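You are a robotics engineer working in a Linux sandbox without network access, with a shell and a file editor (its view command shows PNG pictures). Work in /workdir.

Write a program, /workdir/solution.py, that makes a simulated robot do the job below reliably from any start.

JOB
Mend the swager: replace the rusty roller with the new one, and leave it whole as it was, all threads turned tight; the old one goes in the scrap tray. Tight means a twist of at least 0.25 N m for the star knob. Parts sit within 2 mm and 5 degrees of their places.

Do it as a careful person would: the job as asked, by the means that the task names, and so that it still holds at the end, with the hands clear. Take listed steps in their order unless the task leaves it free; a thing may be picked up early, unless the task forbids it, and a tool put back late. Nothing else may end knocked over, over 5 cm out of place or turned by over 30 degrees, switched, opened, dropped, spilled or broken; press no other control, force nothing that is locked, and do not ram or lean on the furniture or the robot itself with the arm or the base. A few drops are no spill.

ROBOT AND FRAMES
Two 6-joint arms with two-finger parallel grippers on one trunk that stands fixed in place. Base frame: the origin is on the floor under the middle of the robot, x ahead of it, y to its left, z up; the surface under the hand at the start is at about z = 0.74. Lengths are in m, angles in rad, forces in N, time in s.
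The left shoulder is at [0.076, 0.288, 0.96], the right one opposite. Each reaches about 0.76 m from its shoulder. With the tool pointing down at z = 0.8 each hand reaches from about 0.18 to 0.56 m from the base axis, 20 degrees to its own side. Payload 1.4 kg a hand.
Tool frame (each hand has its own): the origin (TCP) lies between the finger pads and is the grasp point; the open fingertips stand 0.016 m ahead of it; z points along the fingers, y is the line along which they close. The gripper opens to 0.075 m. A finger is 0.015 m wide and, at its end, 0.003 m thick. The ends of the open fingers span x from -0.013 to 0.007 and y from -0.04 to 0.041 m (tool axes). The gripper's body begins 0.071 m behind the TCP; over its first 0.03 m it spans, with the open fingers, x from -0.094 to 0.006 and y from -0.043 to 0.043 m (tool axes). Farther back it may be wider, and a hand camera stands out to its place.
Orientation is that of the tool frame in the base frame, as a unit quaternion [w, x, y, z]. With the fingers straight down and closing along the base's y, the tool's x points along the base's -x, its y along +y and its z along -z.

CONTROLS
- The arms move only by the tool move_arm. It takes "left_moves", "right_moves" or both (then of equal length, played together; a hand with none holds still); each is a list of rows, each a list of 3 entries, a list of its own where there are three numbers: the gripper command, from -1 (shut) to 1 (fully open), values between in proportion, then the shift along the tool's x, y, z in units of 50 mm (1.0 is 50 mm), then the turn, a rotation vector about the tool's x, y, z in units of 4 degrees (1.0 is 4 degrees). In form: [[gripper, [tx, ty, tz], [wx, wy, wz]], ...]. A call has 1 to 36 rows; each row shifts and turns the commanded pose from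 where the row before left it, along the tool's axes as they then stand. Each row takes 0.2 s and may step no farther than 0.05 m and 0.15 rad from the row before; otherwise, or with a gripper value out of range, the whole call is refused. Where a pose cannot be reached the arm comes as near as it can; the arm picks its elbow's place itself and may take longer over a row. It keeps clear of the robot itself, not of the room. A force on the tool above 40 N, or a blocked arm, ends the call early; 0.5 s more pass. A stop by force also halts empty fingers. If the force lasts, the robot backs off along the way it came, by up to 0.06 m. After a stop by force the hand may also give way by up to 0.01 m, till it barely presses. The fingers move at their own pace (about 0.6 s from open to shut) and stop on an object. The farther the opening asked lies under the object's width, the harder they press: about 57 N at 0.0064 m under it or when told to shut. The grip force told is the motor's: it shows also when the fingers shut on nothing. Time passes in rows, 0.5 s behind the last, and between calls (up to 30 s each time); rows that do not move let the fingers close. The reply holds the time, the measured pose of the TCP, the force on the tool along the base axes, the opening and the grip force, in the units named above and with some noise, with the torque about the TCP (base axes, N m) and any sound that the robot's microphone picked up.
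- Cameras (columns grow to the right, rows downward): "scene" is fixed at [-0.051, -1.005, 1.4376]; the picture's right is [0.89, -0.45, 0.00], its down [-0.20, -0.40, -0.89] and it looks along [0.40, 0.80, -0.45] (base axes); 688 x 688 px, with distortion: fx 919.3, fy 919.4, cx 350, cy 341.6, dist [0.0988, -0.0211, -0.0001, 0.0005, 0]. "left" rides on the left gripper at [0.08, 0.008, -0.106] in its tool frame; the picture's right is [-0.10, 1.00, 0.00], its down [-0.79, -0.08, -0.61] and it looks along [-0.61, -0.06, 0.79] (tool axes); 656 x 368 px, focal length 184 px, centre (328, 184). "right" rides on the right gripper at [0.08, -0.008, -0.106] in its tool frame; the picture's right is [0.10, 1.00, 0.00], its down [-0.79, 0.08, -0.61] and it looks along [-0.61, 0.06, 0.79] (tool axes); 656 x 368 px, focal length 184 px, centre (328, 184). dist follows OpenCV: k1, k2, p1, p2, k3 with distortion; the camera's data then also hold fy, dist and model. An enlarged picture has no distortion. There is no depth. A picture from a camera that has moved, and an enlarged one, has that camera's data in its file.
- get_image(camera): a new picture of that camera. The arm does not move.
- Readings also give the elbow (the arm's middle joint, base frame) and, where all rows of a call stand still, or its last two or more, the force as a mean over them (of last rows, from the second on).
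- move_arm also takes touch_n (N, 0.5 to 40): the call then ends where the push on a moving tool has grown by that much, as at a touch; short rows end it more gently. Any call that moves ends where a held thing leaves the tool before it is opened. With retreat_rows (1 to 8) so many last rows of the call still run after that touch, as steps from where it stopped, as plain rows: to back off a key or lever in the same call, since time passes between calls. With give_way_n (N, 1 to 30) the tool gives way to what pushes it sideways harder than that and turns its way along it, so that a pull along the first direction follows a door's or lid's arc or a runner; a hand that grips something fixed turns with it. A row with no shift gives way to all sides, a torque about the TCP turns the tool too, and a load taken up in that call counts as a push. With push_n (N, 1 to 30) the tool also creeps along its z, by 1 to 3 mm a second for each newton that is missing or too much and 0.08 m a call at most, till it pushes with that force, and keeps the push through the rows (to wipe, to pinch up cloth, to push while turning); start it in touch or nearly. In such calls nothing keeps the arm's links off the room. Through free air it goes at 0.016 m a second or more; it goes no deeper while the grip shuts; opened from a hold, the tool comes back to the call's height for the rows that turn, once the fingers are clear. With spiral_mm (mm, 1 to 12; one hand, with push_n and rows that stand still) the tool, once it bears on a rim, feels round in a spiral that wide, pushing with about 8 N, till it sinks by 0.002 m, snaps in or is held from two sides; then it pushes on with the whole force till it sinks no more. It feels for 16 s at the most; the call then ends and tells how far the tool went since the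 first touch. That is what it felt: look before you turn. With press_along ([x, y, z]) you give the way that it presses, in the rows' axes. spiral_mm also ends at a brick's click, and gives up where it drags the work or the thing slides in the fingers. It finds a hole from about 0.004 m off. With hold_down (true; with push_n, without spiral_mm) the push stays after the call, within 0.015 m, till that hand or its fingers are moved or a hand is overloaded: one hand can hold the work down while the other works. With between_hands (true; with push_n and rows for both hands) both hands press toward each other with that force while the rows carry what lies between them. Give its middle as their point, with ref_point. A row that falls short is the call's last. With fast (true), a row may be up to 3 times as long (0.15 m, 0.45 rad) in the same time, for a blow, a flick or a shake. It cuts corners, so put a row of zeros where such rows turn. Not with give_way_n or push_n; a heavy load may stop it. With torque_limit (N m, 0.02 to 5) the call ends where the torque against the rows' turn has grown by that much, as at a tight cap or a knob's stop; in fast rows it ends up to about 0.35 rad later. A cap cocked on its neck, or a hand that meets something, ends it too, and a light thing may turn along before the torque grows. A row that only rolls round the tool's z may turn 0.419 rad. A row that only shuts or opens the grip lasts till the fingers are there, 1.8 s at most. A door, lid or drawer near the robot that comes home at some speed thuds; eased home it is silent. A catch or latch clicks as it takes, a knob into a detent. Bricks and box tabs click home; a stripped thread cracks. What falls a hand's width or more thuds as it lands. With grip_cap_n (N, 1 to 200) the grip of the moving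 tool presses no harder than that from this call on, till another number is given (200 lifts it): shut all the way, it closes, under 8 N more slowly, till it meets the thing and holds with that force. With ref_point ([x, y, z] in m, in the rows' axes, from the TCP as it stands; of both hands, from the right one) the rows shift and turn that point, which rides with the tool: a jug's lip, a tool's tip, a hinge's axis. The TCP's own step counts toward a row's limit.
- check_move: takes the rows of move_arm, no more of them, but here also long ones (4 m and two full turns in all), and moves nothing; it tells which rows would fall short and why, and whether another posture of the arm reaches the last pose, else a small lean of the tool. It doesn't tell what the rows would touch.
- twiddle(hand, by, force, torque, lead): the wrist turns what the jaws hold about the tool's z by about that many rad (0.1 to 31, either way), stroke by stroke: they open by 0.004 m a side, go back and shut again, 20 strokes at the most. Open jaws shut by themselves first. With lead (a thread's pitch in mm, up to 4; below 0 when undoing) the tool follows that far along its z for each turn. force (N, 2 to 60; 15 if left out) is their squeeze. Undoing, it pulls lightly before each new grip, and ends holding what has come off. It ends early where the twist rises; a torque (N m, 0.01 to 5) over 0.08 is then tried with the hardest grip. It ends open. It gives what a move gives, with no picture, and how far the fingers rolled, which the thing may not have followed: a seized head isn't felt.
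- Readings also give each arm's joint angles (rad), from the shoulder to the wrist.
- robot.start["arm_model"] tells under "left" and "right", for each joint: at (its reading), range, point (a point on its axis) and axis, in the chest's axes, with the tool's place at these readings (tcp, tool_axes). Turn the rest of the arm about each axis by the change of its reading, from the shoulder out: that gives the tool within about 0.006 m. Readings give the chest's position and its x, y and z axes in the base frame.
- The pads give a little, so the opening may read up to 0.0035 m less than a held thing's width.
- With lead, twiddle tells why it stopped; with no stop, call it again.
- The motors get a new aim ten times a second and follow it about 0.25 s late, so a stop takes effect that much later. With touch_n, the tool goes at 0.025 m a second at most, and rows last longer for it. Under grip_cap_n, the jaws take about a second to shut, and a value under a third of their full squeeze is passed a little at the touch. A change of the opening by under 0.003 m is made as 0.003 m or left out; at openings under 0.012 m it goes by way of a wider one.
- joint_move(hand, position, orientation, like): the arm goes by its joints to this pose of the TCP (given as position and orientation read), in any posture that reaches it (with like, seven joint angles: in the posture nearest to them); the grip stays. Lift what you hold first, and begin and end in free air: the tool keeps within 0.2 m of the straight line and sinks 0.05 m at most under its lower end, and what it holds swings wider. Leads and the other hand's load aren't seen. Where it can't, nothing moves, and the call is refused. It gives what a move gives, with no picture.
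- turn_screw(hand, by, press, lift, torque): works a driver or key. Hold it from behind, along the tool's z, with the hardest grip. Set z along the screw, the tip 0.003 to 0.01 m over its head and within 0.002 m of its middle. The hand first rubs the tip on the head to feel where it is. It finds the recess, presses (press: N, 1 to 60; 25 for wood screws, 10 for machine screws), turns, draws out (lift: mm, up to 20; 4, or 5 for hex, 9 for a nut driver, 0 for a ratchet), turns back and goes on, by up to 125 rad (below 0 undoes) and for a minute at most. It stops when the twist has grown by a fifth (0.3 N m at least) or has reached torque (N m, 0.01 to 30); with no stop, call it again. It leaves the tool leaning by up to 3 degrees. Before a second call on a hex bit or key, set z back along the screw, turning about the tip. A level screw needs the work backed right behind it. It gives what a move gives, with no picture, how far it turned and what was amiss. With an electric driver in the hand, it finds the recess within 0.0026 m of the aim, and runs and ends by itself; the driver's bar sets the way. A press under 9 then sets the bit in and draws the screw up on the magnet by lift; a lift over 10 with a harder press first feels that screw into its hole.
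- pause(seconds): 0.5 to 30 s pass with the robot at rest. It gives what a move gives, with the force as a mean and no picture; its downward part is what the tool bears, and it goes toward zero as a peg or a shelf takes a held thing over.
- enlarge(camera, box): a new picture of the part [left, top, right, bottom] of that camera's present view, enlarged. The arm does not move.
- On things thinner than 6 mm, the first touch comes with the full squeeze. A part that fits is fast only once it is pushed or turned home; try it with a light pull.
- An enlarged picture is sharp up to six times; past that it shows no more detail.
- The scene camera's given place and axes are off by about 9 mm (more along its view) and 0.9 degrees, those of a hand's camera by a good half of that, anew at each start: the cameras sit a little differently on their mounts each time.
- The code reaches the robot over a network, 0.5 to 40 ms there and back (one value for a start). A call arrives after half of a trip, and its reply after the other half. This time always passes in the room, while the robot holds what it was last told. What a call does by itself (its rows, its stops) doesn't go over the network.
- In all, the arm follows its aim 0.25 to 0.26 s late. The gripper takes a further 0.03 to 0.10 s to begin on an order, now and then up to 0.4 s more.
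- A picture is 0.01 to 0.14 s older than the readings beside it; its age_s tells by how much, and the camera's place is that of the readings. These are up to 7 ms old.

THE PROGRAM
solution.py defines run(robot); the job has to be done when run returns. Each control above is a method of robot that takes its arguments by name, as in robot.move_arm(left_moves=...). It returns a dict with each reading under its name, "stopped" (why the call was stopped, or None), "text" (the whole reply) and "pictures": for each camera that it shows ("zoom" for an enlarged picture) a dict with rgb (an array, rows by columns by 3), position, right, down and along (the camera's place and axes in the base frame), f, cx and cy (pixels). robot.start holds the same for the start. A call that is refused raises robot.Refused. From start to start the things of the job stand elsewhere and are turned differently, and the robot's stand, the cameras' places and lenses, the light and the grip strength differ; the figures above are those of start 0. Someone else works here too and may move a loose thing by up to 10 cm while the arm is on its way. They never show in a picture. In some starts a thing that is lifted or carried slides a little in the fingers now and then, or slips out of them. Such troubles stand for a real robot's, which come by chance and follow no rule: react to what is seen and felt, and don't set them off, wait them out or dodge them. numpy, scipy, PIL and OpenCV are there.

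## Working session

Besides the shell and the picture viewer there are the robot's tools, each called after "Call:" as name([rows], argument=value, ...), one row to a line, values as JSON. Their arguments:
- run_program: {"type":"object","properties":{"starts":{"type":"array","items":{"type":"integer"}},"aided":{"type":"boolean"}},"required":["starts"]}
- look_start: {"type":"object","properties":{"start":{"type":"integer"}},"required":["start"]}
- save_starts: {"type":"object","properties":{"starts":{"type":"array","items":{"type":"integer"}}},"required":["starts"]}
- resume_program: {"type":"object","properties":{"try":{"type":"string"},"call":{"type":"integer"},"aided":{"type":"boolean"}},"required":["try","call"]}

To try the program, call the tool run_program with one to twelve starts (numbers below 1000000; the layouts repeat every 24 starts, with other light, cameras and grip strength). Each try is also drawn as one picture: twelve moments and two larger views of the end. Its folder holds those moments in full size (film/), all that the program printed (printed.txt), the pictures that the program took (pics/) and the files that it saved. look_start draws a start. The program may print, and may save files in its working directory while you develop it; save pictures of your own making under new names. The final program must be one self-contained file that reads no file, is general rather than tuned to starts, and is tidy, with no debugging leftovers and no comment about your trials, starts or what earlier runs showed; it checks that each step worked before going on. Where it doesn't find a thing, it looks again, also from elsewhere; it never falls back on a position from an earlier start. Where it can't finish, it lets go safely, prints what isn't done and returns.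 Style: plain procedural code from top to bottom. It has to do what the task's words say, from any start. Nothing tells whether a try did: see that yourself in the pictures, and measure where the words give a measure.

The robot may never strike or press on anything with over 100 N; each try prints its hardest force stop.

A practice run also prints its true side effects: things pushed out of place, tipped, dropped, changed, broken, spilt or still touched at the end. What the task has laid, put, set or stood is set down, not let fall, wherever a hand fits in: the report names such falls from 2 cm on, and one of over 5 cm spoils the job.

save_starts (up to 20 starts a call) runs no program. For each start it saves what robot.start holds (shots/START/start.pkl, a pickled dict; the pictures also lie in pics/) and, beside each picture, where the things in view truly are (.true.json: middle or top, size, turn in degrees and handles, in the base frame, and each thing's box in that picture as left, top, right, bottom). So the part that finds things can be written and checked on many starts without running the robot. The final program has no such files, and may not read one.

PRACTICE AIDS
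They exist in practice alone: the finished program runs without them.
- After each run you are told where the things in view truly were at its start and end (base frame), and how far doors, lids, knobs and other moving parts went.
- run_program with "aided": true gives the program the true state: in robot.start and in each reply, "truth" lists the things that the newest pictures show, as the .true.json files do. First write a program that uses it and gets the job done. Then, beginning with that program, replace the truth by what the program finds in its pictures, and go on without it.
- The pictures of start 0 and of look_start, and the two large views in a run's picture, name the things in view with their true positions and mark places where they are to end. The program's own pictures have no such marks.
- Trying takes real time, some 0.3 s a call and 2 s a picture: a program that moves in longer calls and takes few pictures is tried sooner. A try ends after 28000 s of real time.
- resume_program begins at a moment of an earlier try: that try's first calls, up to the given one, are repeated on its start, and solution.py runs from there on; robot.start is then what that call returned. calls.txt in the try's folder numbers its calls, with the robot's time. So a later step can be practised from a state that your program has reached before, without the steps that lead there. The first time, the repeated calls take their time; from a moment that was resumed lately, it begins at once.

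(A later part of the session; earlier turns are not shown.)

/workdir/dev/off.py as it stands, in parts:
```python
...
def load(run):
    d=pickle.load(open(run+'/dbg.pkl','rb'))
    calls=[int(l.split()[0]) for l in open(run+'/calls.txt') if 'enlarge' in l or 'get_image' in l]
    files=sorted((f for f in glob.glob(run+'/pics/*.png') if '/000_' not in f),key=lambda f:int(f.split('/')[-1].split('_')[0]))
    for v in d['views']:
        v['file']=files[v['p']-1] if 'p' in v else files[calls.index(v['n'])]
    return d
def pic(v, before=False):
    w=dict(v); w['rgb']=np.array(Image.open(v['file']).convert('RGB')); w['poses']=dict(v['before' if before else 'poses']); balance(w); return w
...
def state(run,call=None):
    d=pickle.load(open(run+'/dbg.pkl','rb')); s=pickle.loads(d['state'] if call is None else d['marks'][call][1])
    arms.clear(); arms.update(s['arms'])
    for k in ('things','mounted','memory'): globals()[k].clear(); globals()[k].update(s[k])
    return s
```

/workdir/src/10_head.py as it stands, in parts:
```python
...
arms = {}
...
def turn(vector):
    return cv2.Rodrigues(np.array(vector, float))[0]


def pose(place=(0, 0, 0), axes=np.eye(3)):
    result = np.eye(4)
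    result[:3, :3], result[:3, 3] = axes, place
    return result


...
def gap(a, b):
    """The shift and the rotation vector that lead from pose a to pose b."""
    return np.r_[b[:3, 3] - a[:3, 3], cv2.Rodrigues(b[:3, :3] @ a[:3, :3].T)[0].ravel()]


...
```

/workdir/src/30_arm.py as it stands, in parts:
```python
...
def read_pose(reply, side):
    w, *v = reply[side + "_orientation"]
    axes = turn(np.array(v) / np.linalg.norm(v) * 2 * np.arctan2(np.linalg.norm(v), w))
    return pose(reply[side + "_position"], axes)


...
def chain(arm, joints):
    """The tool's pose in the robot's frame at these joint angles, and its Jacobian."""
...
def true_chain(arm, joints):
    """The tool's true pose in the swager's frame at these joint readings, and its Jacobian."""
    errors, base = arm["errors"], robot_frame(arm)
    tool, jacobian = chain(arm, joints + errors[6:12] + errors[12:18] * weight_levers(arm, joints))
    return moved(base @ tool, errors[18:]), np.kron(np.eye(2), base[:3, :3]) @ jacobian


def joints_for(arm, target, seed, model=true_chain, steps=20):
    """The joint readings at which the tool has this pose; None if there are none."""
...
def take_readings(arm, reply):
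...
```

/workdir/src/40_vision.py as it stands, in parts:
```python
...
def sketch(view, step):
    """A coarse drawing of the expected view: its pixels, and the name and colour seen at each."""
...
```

View /tmp/a.png

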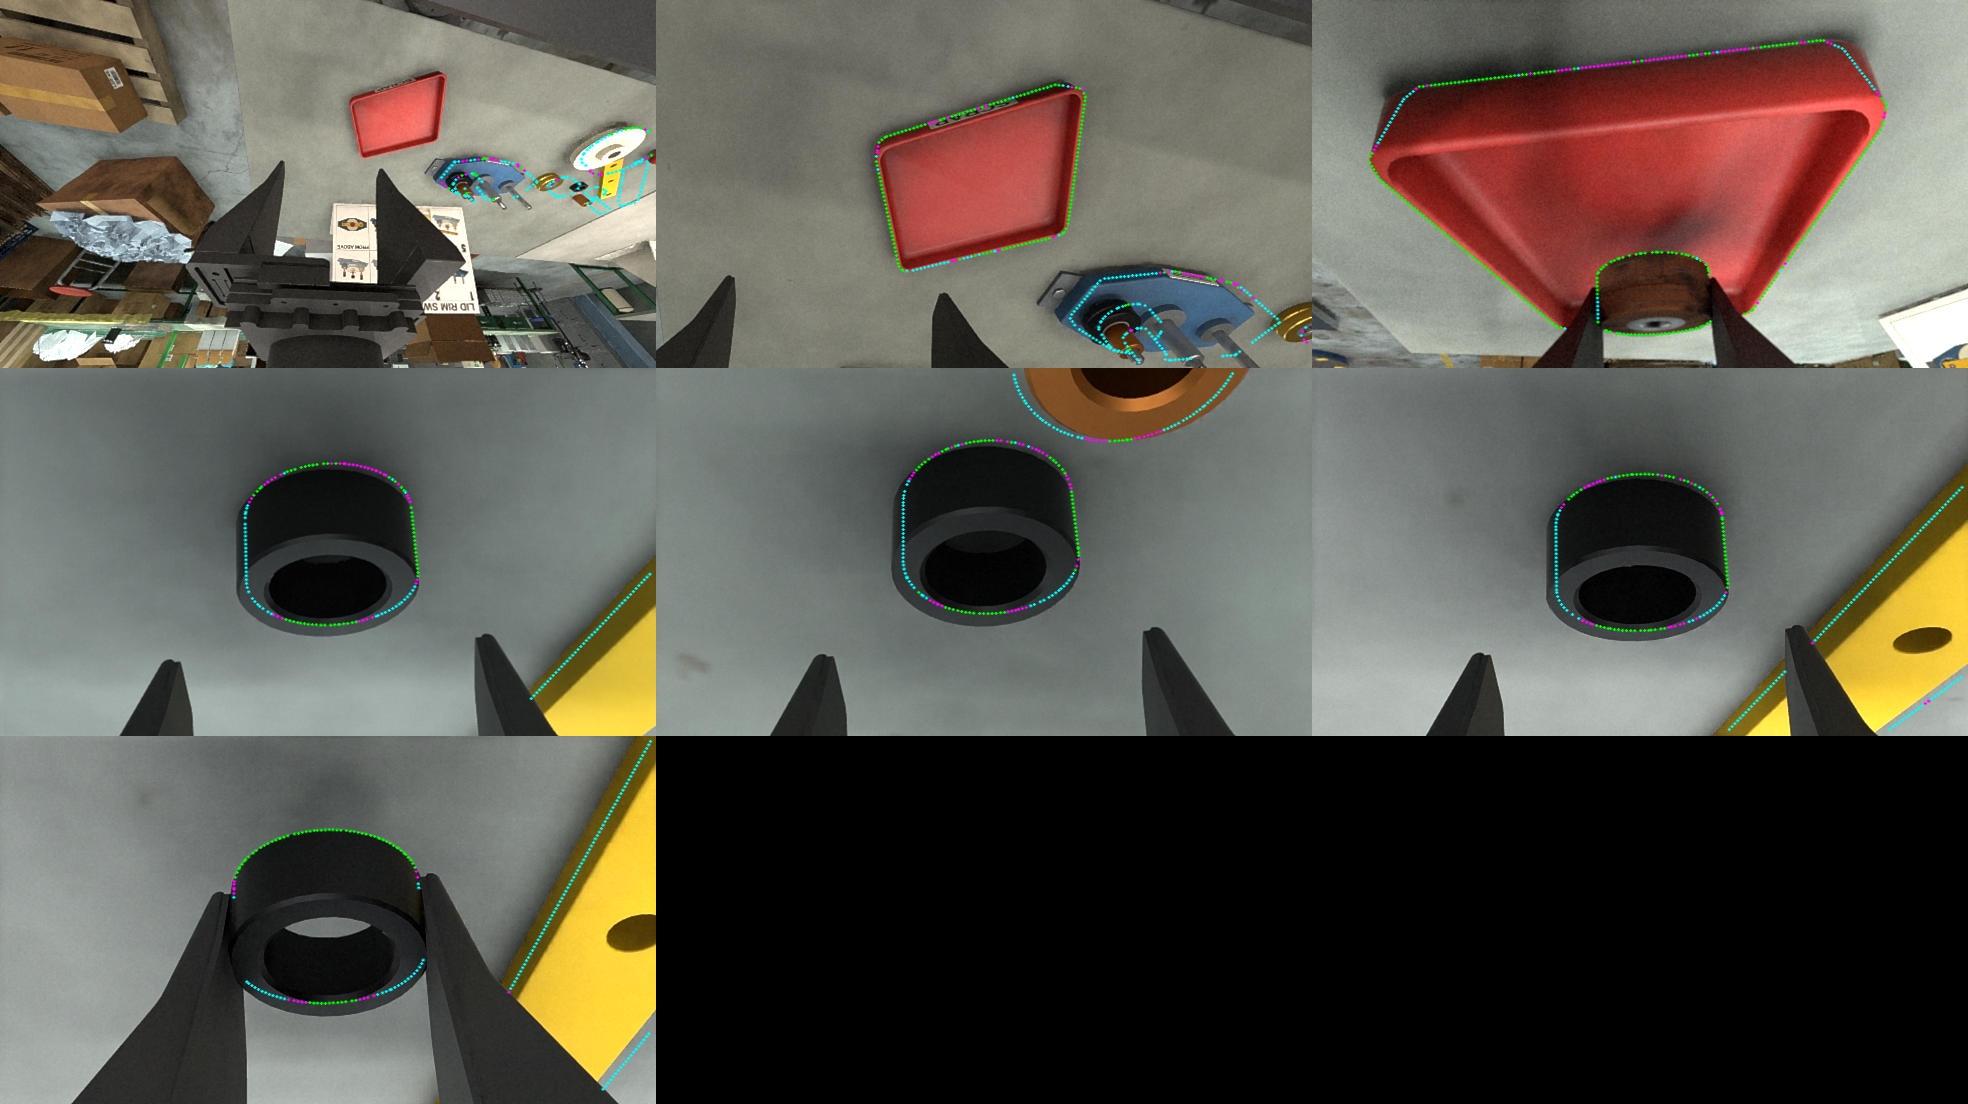

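```bash
cd /workdir/dev && cat > stiff.py <<'E'
from off import *
rows=[]
for k in (1,2,5,0,8,13):
    run='../runs/016_start%d'%k
    d=load(run); state(run); start=pickle.load(open(f'../shots/{k}/start.pkl','rb'))
    cmd={h:read_pose(start,h) for h in arms}
    for n,c in enumerate(d['calls']):
        if c[0]!='move_arm': continue
        h='left' if 'left_moves' in c[1] else 'right'; arm=arms[h]
        for g,t,w in c[1][h+'_moves']: cmd[h]=cmd[h]@pose(np.array(t)*.05,turn(np.radians(4)*np.array(w)))
        take_readings(arm,c[2]); q=joints_for(arm,cmd[h],arm['joints'],chain)
        if q is None: continue
        tool,J=chain(arm,arm['joints']); w=arm['width']*1000; gf=c[2][h+'_grasp_force']
        free=tool[2,3]>.74+.135 or (tool[2,3]>.78 and np.linalg.norm(true_chain(arm,arm['joints'])[0][:2,3])>.15)
        rows.append((k,n,h,w if gf>20 else 0,free,arm['joints']-q,J[2],arm['force'],gap(cmd[h],tool)[:3]*1000))
np.set_printoptions(precision=3)
for r in rows:
    if r[3] and r[4] and not(40.5<r[3]<42 and r[1]<117) and r[0] in (1,2,5): print(r[0],r[1],r[2][0],'w%.0f'%r[3],r[5][1:4],r[6][1:4],r[7],r[8].round(0))
E=np.array([r[5] for r in rows if not r[3]]); print('empty',E.mean(0),E.std(0))
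E
python stiff.py
```

```text
1 117 l w41 [-0.014  0.037 -0.026] [-0.43  -0.276 -0.025] [-0.1  0.  -0.3] [ 1.  7. -3.]
1 118 l w41 [-0.01   0.039 -0.026] [-0.429 -0.276 -0.024] [-0.5  0.  -1. ] [ 1.  8. -6.]
1 120 l w41 [ 0.017 -0.008 -0.005] [-0.245 -0.207 -0.023] [ 0.   0.1 -1.1] [-2.  6. -2.]
1 135 l w32 [ 0.008  0.034 -0.015] [-0.417 -0.269 -0.021] [-0.1  0.6 -1.9] [ -1.  10. -12.]
1 137 l w32 [ 0.018 -0.004  0.006] [-0.307 -0.209 -0.029] [-0.4 -0.4 -0.1] [-4.  3. -5.]
1 149 l w23 [ 0.007  0.025 -0.015] [-0.384 -0.276 -0.033] [ 0.3  1.3 -1.1] [-0. 10. -9.]
1 151 l w23 [ 0.01  -0.001 -0.002] [-0.393 -0.246 -0.034] [-0.5 -0.7 -0.2] [-3.  6. -4.]
1 152 l w23 [ 0.011 -0.012  0.008] [-0.397 -0.242 -0.038] [ 0.   0.  -0.8] [-1.  5. -2.]
1 164 l w31 [ 0.002  0.024 -0.016] [-0.425 -0.282 -0.035] [-1.   0.9 -0.2] [ 2.  8. -7.]
1 166 l w31 [ 0.007 -0.008  0.003] [-0.34  -0.229 -0.043] [-0.1  0.  -0.6] [-0.  7. -1.]
1 179 l w40 [ 0.014  0.038 -0.018] [-0.421 -0.28  -0.03 ] [ 1.  -0.7 -3.7] [ -1.  10. -16.]
1 180 l w40 [ 0.011  0.042 -0.015] [-0.42  -0.281 -0.029] [ 0.2  0.3 -3.3] [ -2.  10. -16.]
1 182 l w40 [ 0.017  0.011 -0.002] [-0.208 -0.203 -0.014] [ 0.7  0.  -1.9] [-5.  8. -6.]
1 183 l w40 [0.011 0.004 0.004] [-0.216 -0.196 -0.02 ] [ 0.5  0.  -3.6] [-3.  8. -3.]
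1 184 l w40 [-0.004 -0.003  0.025] [-0.217 -0.188 -0.02 ] [-1.  -0.5  4.5] [-2.  7.  1.]
1 185 l w40 [0.012 0.008 0.005] [-0.217 -0.188 -0.02 ] [-1.3 -0.7 -2. ] [-5.  8. -5.]
1 195 l w51 [ 0.017  0.023 -0.005] [-0.374 -0.338 -0.123] [-0.4  0.4 -2.2] [ -4.  10. -14.]
1 196 l w51 [0.024 0.031 0.029] [-0.365 -0.334 -0.112] [ 0.6 -0.2 -4.5] [-13.  14. -23.]
1 198 l w51 [-0.005  0.075 -0.002] [-0.571 -0.35  -0.112] [-0.1  2.1 -3.9] [ -3.  21. -23.]
1 200 l w51 [ 0.015  0.014 -0.017] [-0.222 -0.237  0.013] [ 0.4  0.4 -4.2] [-0.  6. -7.]
1 204 l w51 [0.005 0.055 0.013] [-0.572 -0.349 -0.111] [-0.6  0.7 -2.9] [ -2.  20. -24.]
2 118 l w41 [ 0.012 -0.034  0.029] [-0.444 -0.28  -0.03 ] [-0.3 -1.   1. ] [-0. -4.  4.]
2 119 l w41 [ 0.018 -0.043  0.03 ] [-0.447 -0.284 -0.033] [ 0.7 -1.6 -0.4] [ 2. -3.  3.]
2 120 l w41 [ 0.023 -0.039  0.026] [-0.447 -0.284 -0.032] [-0.7  1.1 -1.5] [ 2. -3.  0.]
2 122 l w41 [-0.006 -0.016  0.034] [-0.255 -0.217 -0.032] [-0.4 -1.  -1.5] [ 2. -2.  4.]
2 136 l w32 [ 0.032 -0.024  0.015] [-0.436 -0.263 -0.013] [-1.4  1.  -2.9] [-0. -1. -8.]
2 137 l w32 [ 0.035 -0.03   0.02 ] [-0.436 -0.264 -0.012] [ 0.2  1.2 -2. ] [-0. -2. -7.]
2 139 l w32 [-0.003  0.     0.021] [-0.37  -0.23  -0.032] [-0.1  0.5 -2.1] [-2. -6.  0.]
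2 152 l w23 [ 0.024 -0.019  0.015] [-0.413 -0.277 -0.032] [-1.   1.  -1.7] [-0. -2. -5.]
2 154 l w23 [-0.004 -0.009  0.031] [-0.404 -0.247 -0.033] [-0.9  0.3 -1.2] [-3. -4.  3.]
2 169 l w31 [ 0.027 -0.037  0.022] [-0.444 -0.283 -0.034] [-0.9  1.5 -0.8] [ 2. -3. -2.]
2 171 l w31 [-0.012 -0.019  0.043] [-0.234 -0.2   -0.029] [ 2.   0.7 -1. ] [ 2. -5.  5.]
2 185 l w39 [ 0.047 -0.031  0.026] [-0.44  -0.278 -0.027] [-0.4  0.7 -2.9] [ -1.  -1. -13.]
2 186 l w39 [ 0.045 -0.032  0.027] [-0.44  -0.279 -0.027] [-0.4 -0.8 -3.3] [ -1.  -1. -11.]
2 188 l w39 [ 0.    -0.008  0.027] [-0.314 -0.227 -0.025] [ 1.3  0.4 -3.2] [-3. -4.  1.]
2 189 l w39 [ 0.003 -0.013  0.035] [-0.32  -0.218 -0.027] [ 0.6  0.2 -1.9] [-3. -4.  1.]
2 190 l w39 [-0.013 -0.02   0.057] [-0.321 -0.214 -0.028] [-1.2 -0.9  4.7] [-3. -4.  7.]
2 191 l w39 [-0.005 -0.006  0.031] [-0.321 -0.214 -0.028] [-2.5  0.1 -1.2] [-4. -4.  2.]
2 201 l w51 [ 0.023 -0.009  0.017] [-0.403 -0.351 -0.142] [-0.2  0.2 -1.1] [-3. -3. -9.]
2 202 l w51 [ 0.034 -0.003  0.063] [-0.391 -0.345 -0.129] [-0.3 -0.8 -4.2] [-14.   1. -21.]
5 117 l w41 [ 0.013 -0.022  0.021] [-0.49  -0.295 -0.044] [-0.6  0.8  1. ] [-0. -1. -1.]
5 120 l w41 [-0.002 -0.006  0.011] [-0.486 -0.291 -0.041] [ 0.  -0.1  1. ] [-4. -3.  3.]
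5 121 l w41 [ 0.003 -0.008  0.013] [-0.489 -0.297 -0.046] [ 0.2 -1.2 -1.3] [-3. -2. -0.]
5 122 l w41 [ 0.007 -0.015  0.018] [-0.489 -0.298 -0.046] [ 0.6 -0.4 -0.9] [-2. -2. -1.]
5 124 l w41 [-0.012  0.006  0.021] [-0.241 -0.188 -0.027] [ 0.6 -0.1 -0.4] [-3. -4.  1.]
5 137 l w31 [ 0.024 -0.003 -0.001] [-0.479 -0.287 -0.036] [ 0.5 -0.5 -2.1] [ -3.  -2. -11.]
5 138 l w31 [ 0.029 -0.016  0.021] [-0.477 -0.285 -0.033] [ 0.2 -0.1 -2.8] [ -4.  -1. -10.]
5 153 l w23 [ 0.024 -0.006  0.008] [-0.448 -0.289 -0.041] [-0.6 -0.5 -1.3] [-4. -3. -9.]
5 154 l w23 [ 0.019 -0.009  0.018] [-0.446 -0.291 -0.041] [ 0.1 -0.1 -1.6] [-4. -2. -7.]
5 156 l w23 [ 0.001 -0.001  0.014] [-0.269 -0.21  -0.041] [-0.9 -0.3 -1.9] [-2. -3. -1.]
5 169 l w31 [ 0.012 -0.002  0.003] [-0.488 -0.317 -0.068] [ 0.2  0.  -1. ] [-2. -2. -5.]
5 171 l w31 [-0.006 -0.013  0.031] [-0.348 -0.245 -0.072] [0.  0.6 0.1] [-0. -1.  3.]
5 195 l w31 [ 0.007 -0.006  0.019] [-0.344 -0.228 -0.044] [0.1 0.1 0.5] [-2. -6. -2.]
5 208 l w40 [ 0.035 -0.007  0.016] [-0.484 -0.311 -0.06 ] [-0.3  0.9 -3.2] [ -5.   0. -16.]
5 209 l w40 [ 0.036 -0.006  0.029] [-0.481 -0.309 -0.057] [-3.1  1.3 -4.1] [ -7.   1. -17.]
5 211 l w40 [0.009 0.003 0.028] [-0.385 -0.255 -0.05 ] [-0.4  1.1 -2.1] [-9. -2. -6.]
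5 212 l w40 [0.005 0.008 0.031] [-0.393 -0.256 -0.059] [-0.4  0.4 -2.6] [-11.  -3.  -6.]
5 213 l w40 [-0.006  0.001  0.038] [-0.397 -0.255 -0.062] [-0.9  0.1 -0.4] [-8. -3. -0.]
5 214 l w40 [0.005 0.005 0.03 ] [-0.397 -0.255 -0.062] [-0.9  0.2 -1.8] [-10.  -4.  -5.]
empty [ 0.    -0.001  0.001  0.002  0.001  0.003] [0.009 0.01  0.02  0.015 0.006 0.008]
```

```bash
cd /workdir/dev && cat > q.py <<'E'
from off import *
for run in sorted(glob.glob('../runs/01[56]_*')):
    try: d=load(run)
    except Exception as e: continue
    out=[]
    for name in ('disc','spacer','rusty roller','new roller'):
        vals=[]
        for v in {v['n']:v for v in d['views'] if v['groups'] and name in v['poses'] and v['groups'][0][0][0] in (name,'base')}.values():
            w=pic(v); px,names,cols=sketch(w,4); c=px[(names==name)&(cols!=1)]
            if len(c)>100:
                f=w['features'][c[:,1],c[:,0]]; vals.append(np.percentile(f,[15,50,90],axis=0).T.ravel())
        if vals: vals=np.array(vals); print(run[8:],name,len(vals),vals.min(0),vals.max(0))
E
python q.py | sort -k2,3 -s | cut -c1-170
```

```text
015_start5 disc 4 [0.04 0.05 0.06 0.04 0.05 0.07 0.68 1.06 1.5 ] [0.05 0.06 0.07 0.05 0.06 0.09 0.87 1.25 1.85]
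016_start0 disc 6 [0.04 0.05 0.06 0.03 0.04 0.06 0.69 1.07 1.51] [0.05 0.06 0.07 0.04 0.05 0.08 1.06 1.57 1.85]
016_start13 disc 6 [0.04 0.05 0.06 0.03 0.04 0.06 0.76 1.23 1.51] [0.05 0.06 0.07 0.04 0.05 0.09 1.1  1.65 2.04]
016_start8 disc 6 [0.04 0.05 0.06 0.03 0.04 0.07 0.73 1.21 1.64] [0.05 0.06 0.08 0.04 0.05 0.09 0.98 1.66 2.01]
015_start1 disc 7 [0.03 0.05 0.06 0.03 0.04 0.06 0.84 1.23 1.76] [0.05 0.06 0.07 0.04 0.05 0.09 1.27 1.68 1.99]
015_start2 disc 7 [0.04 0.05 0.06 0.03 0.04 0.06 0.68 1.08 1.71] [0.05 0.05 0.07 0.04 0.05 0.09 1.24 1.69 1.89]
016_start1 disc 9 [0.04 0.05 0.06 0.03 0.04 0.06 0.84 1.23 1.73] [0.05 0.06 0.07 0.04 0.05 0.1  1.27 1.66 2.01]
016_start2 disc 9 [0.04 0.05 0.06 0.03 0.04 0.06 0.69 1.08 1.67] [0.05 0.06 0.07 0.04 0.05 0.09 1.25 1.68 1.96]
016_start5 disc 9 [0.04 0.05 0.06 0.04 0.04 0.06 0.67 1.04 1.48] [0.05 0.06 0.07 0.05 0.06 0.08 1.06 1.55 1.87]
015_start1 new roller 1 [0.16 0.19 0.22 0.52 0.72 0.82 0.77 1.24 1.44] [0.16 0.19 0.22 0.52 0.72 0.82 0.77 1.24 1.44]
015_start2 new roller 5 [-0.    0.01  0.22 -0.01  0.01  0.74  0.7   0.87  1.06] [0.17 0.22 0.25 0.47 0.74 0.93 0.79 1.13 1.22]
015_start5 new roller 1 [0.19 0.23 0.25 0.6  0.76 0.9  0.7  0.97 1.04] [0.19 0.23 0.25 0.6  0.76 0.9  0.7  0.97 1.04]
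016_start0 new roller 1 [0.15 0.21 0.22 0.46 0.71 0.85 0.68 0.94 1.01] [0.15 0.21 0.22 0.46 0.71 0.85 0.68 0.94 1.01]
016_start1 new roller 1 [0.17 0.19 0.22 0.51 0.71 0.83 0.77 1.23 1.43] [0.17 0.19 0.22 0.51 0.71 0.83 0.77 1.23 1.43]
016_start13 new roller 1 [0.18 0.2  0.22 0.53 0.74 0.76 0.72 1.37 1.56] [0.18 0.2  0.22 0.53 0.74 0.76 0.72 1.37 1.56]
016_start2 new roller 6 [-0.    0.01  0.22 -0.01  0.01  0.73  0.7   0.87  1.04] [0.16 0.22 0.25 0.41 0.73 0.95 0.81 1.12 1.51]
016_start5 new roller 5 [0.11 0.21 0.23 0.22 0.72 0.89 0.68 0.82 1.04] [0.19 0.23 0.25 0.64 0.78 0.95 0.75 0.97 1.4 ]
016_start8 new roller 4 [-0.01  0.01  0.22 -0.05  0.01  0.85  0.6   0.74  1.2 ] [0.14 0.2  0.24 0.39 0.65 0.89 0.73 1.45 2.03]
015_start1 rusty roller 6 [0.23 0.38 0.42 0.07 0.19 0.28 0.41 0.62 0.85] [0.29 0.4  0.44 0.12 0.23 0.29 0.54 0.82 1.03]
015_start2 rusty roller 6 [0.22 0.36 0.42 0.06 0.19 0.25 0.31 0.54 0.82] [0.31 0.39 0.44 0.14 0.22 0.28 0.5  0.81 0.97]
015_start5 rusty roller 3 [0.22 0.29 0.38 0.06 0.13 0.22 0.22 0.28 0.38] [0.38 0.41 0.44 0.21 0.25 0.28 0.34 0.58 0.87]
016_start0 rusty roller 5 [0.2  0.28 0.36 0.04 0.11 0.2  0.23 0.28 0.37] [0.36 0.4  0.43 0.2  0.24 0.27 0.5  0.74 0.95]
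016_start1 rusty roller 12 [-0.    0.    0.01 -0.01  0.    0.01  0.29  0.43  0.53] [0.29 0.4  0.5  0.26 0.29 0.76 1.03 1.12 1.18]
016_start13 rusty roller 5 [0.22 0.36 0.43 0.08 0.19 0.25 0.39 0.61 0.77] [0.35 0.4  0.44 0.19 0.24 0.27 0.55 0.83 1.05]
016_start2 rusty roller 7 [0.22 0.37 0.42 0.06 0.18 0.26 0.31 0.52 0.58] [0.31 0.4  0.44 0.14 0.22 0.3  0.5  0.82 0.97]
016_start5 rusty roller 7 [0.22 0.3  0.38 0.06 0.13 0.22 0.23 0.28 0.38] [0.37 0.41 0.46 0.2  0.24 0.33 0.48 0.75 0.98]
016_start8 rusty roller 6 [0.21 0.36 0.42 0.07 0.18 0.24 0.37 0.58 0.69] [0.36 0.4  0.44 0.2  0.23 0.27 0.53 0.81 1.03]
016_start8 spacer 3 [-0.01  0.01  0.03 -0.07 -0.04 -0.01  0.28  0.4   0.73] [ 0.    0.03  0.07 -0.    0.02  0.09  0.38  0.81  1.26]
015_start1 spacer 4 [-0.04 -0.    0.05 -0.07 -0.01  0.07  0.11  0.23  0.36] [-0.01  0.03  0.1  -0.04  0.01  0.11  0.35  0.5   1.13]
015_start2 spacer 4 [-0.06 -0.01  0.04 -0.08 -0.03  0.04  0.15  0.26  0.38] [-0.02  0.02  0.08 -0.07 -0.    0.07  0.33  0.48  1.11]
016_start1 spacer 4 [-0.04 -0.    0.05 -0.08 -0.01  0.08  0.11  0.23  0.36] [-0.01  0.04  0.09 -0.04  0.01  0.11  0.33  0.49  1.1 ]
016_start2 spacer 4 [-0.07 -0.01  0.04 -0.08 -0.03  0.04  0.13  0.25  0.38] [-0.02  0.02  0.07 -0.07  0.    0.07  0.33  0.47  1.08]
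016_start0 spacer 5 [-0.04 -0.02  0.01 -0.07 -0.03  0.02  0.1   0.19  0.42] [-0.01  0.02  0.06 -0.03 -0.    0.09  0.3   0.63  1.08]
016_start13 spacer 5 [-0.05 -0.01  0.02 -0.06 -0.04  0.    0.09  0.19  0.41] [-0.01  0.02  0.17 -0.05 -0.01  0.08  0.33  0.72  1.22]
016_start5 spacer 9 [-0.04 -0.    0.02 -0.07 -0.03  0.01  0.09  0.18  0.33] [-0.    0.04  0.12 -0.01  0.04  0.08  0.41  0.64  1.  ]
```

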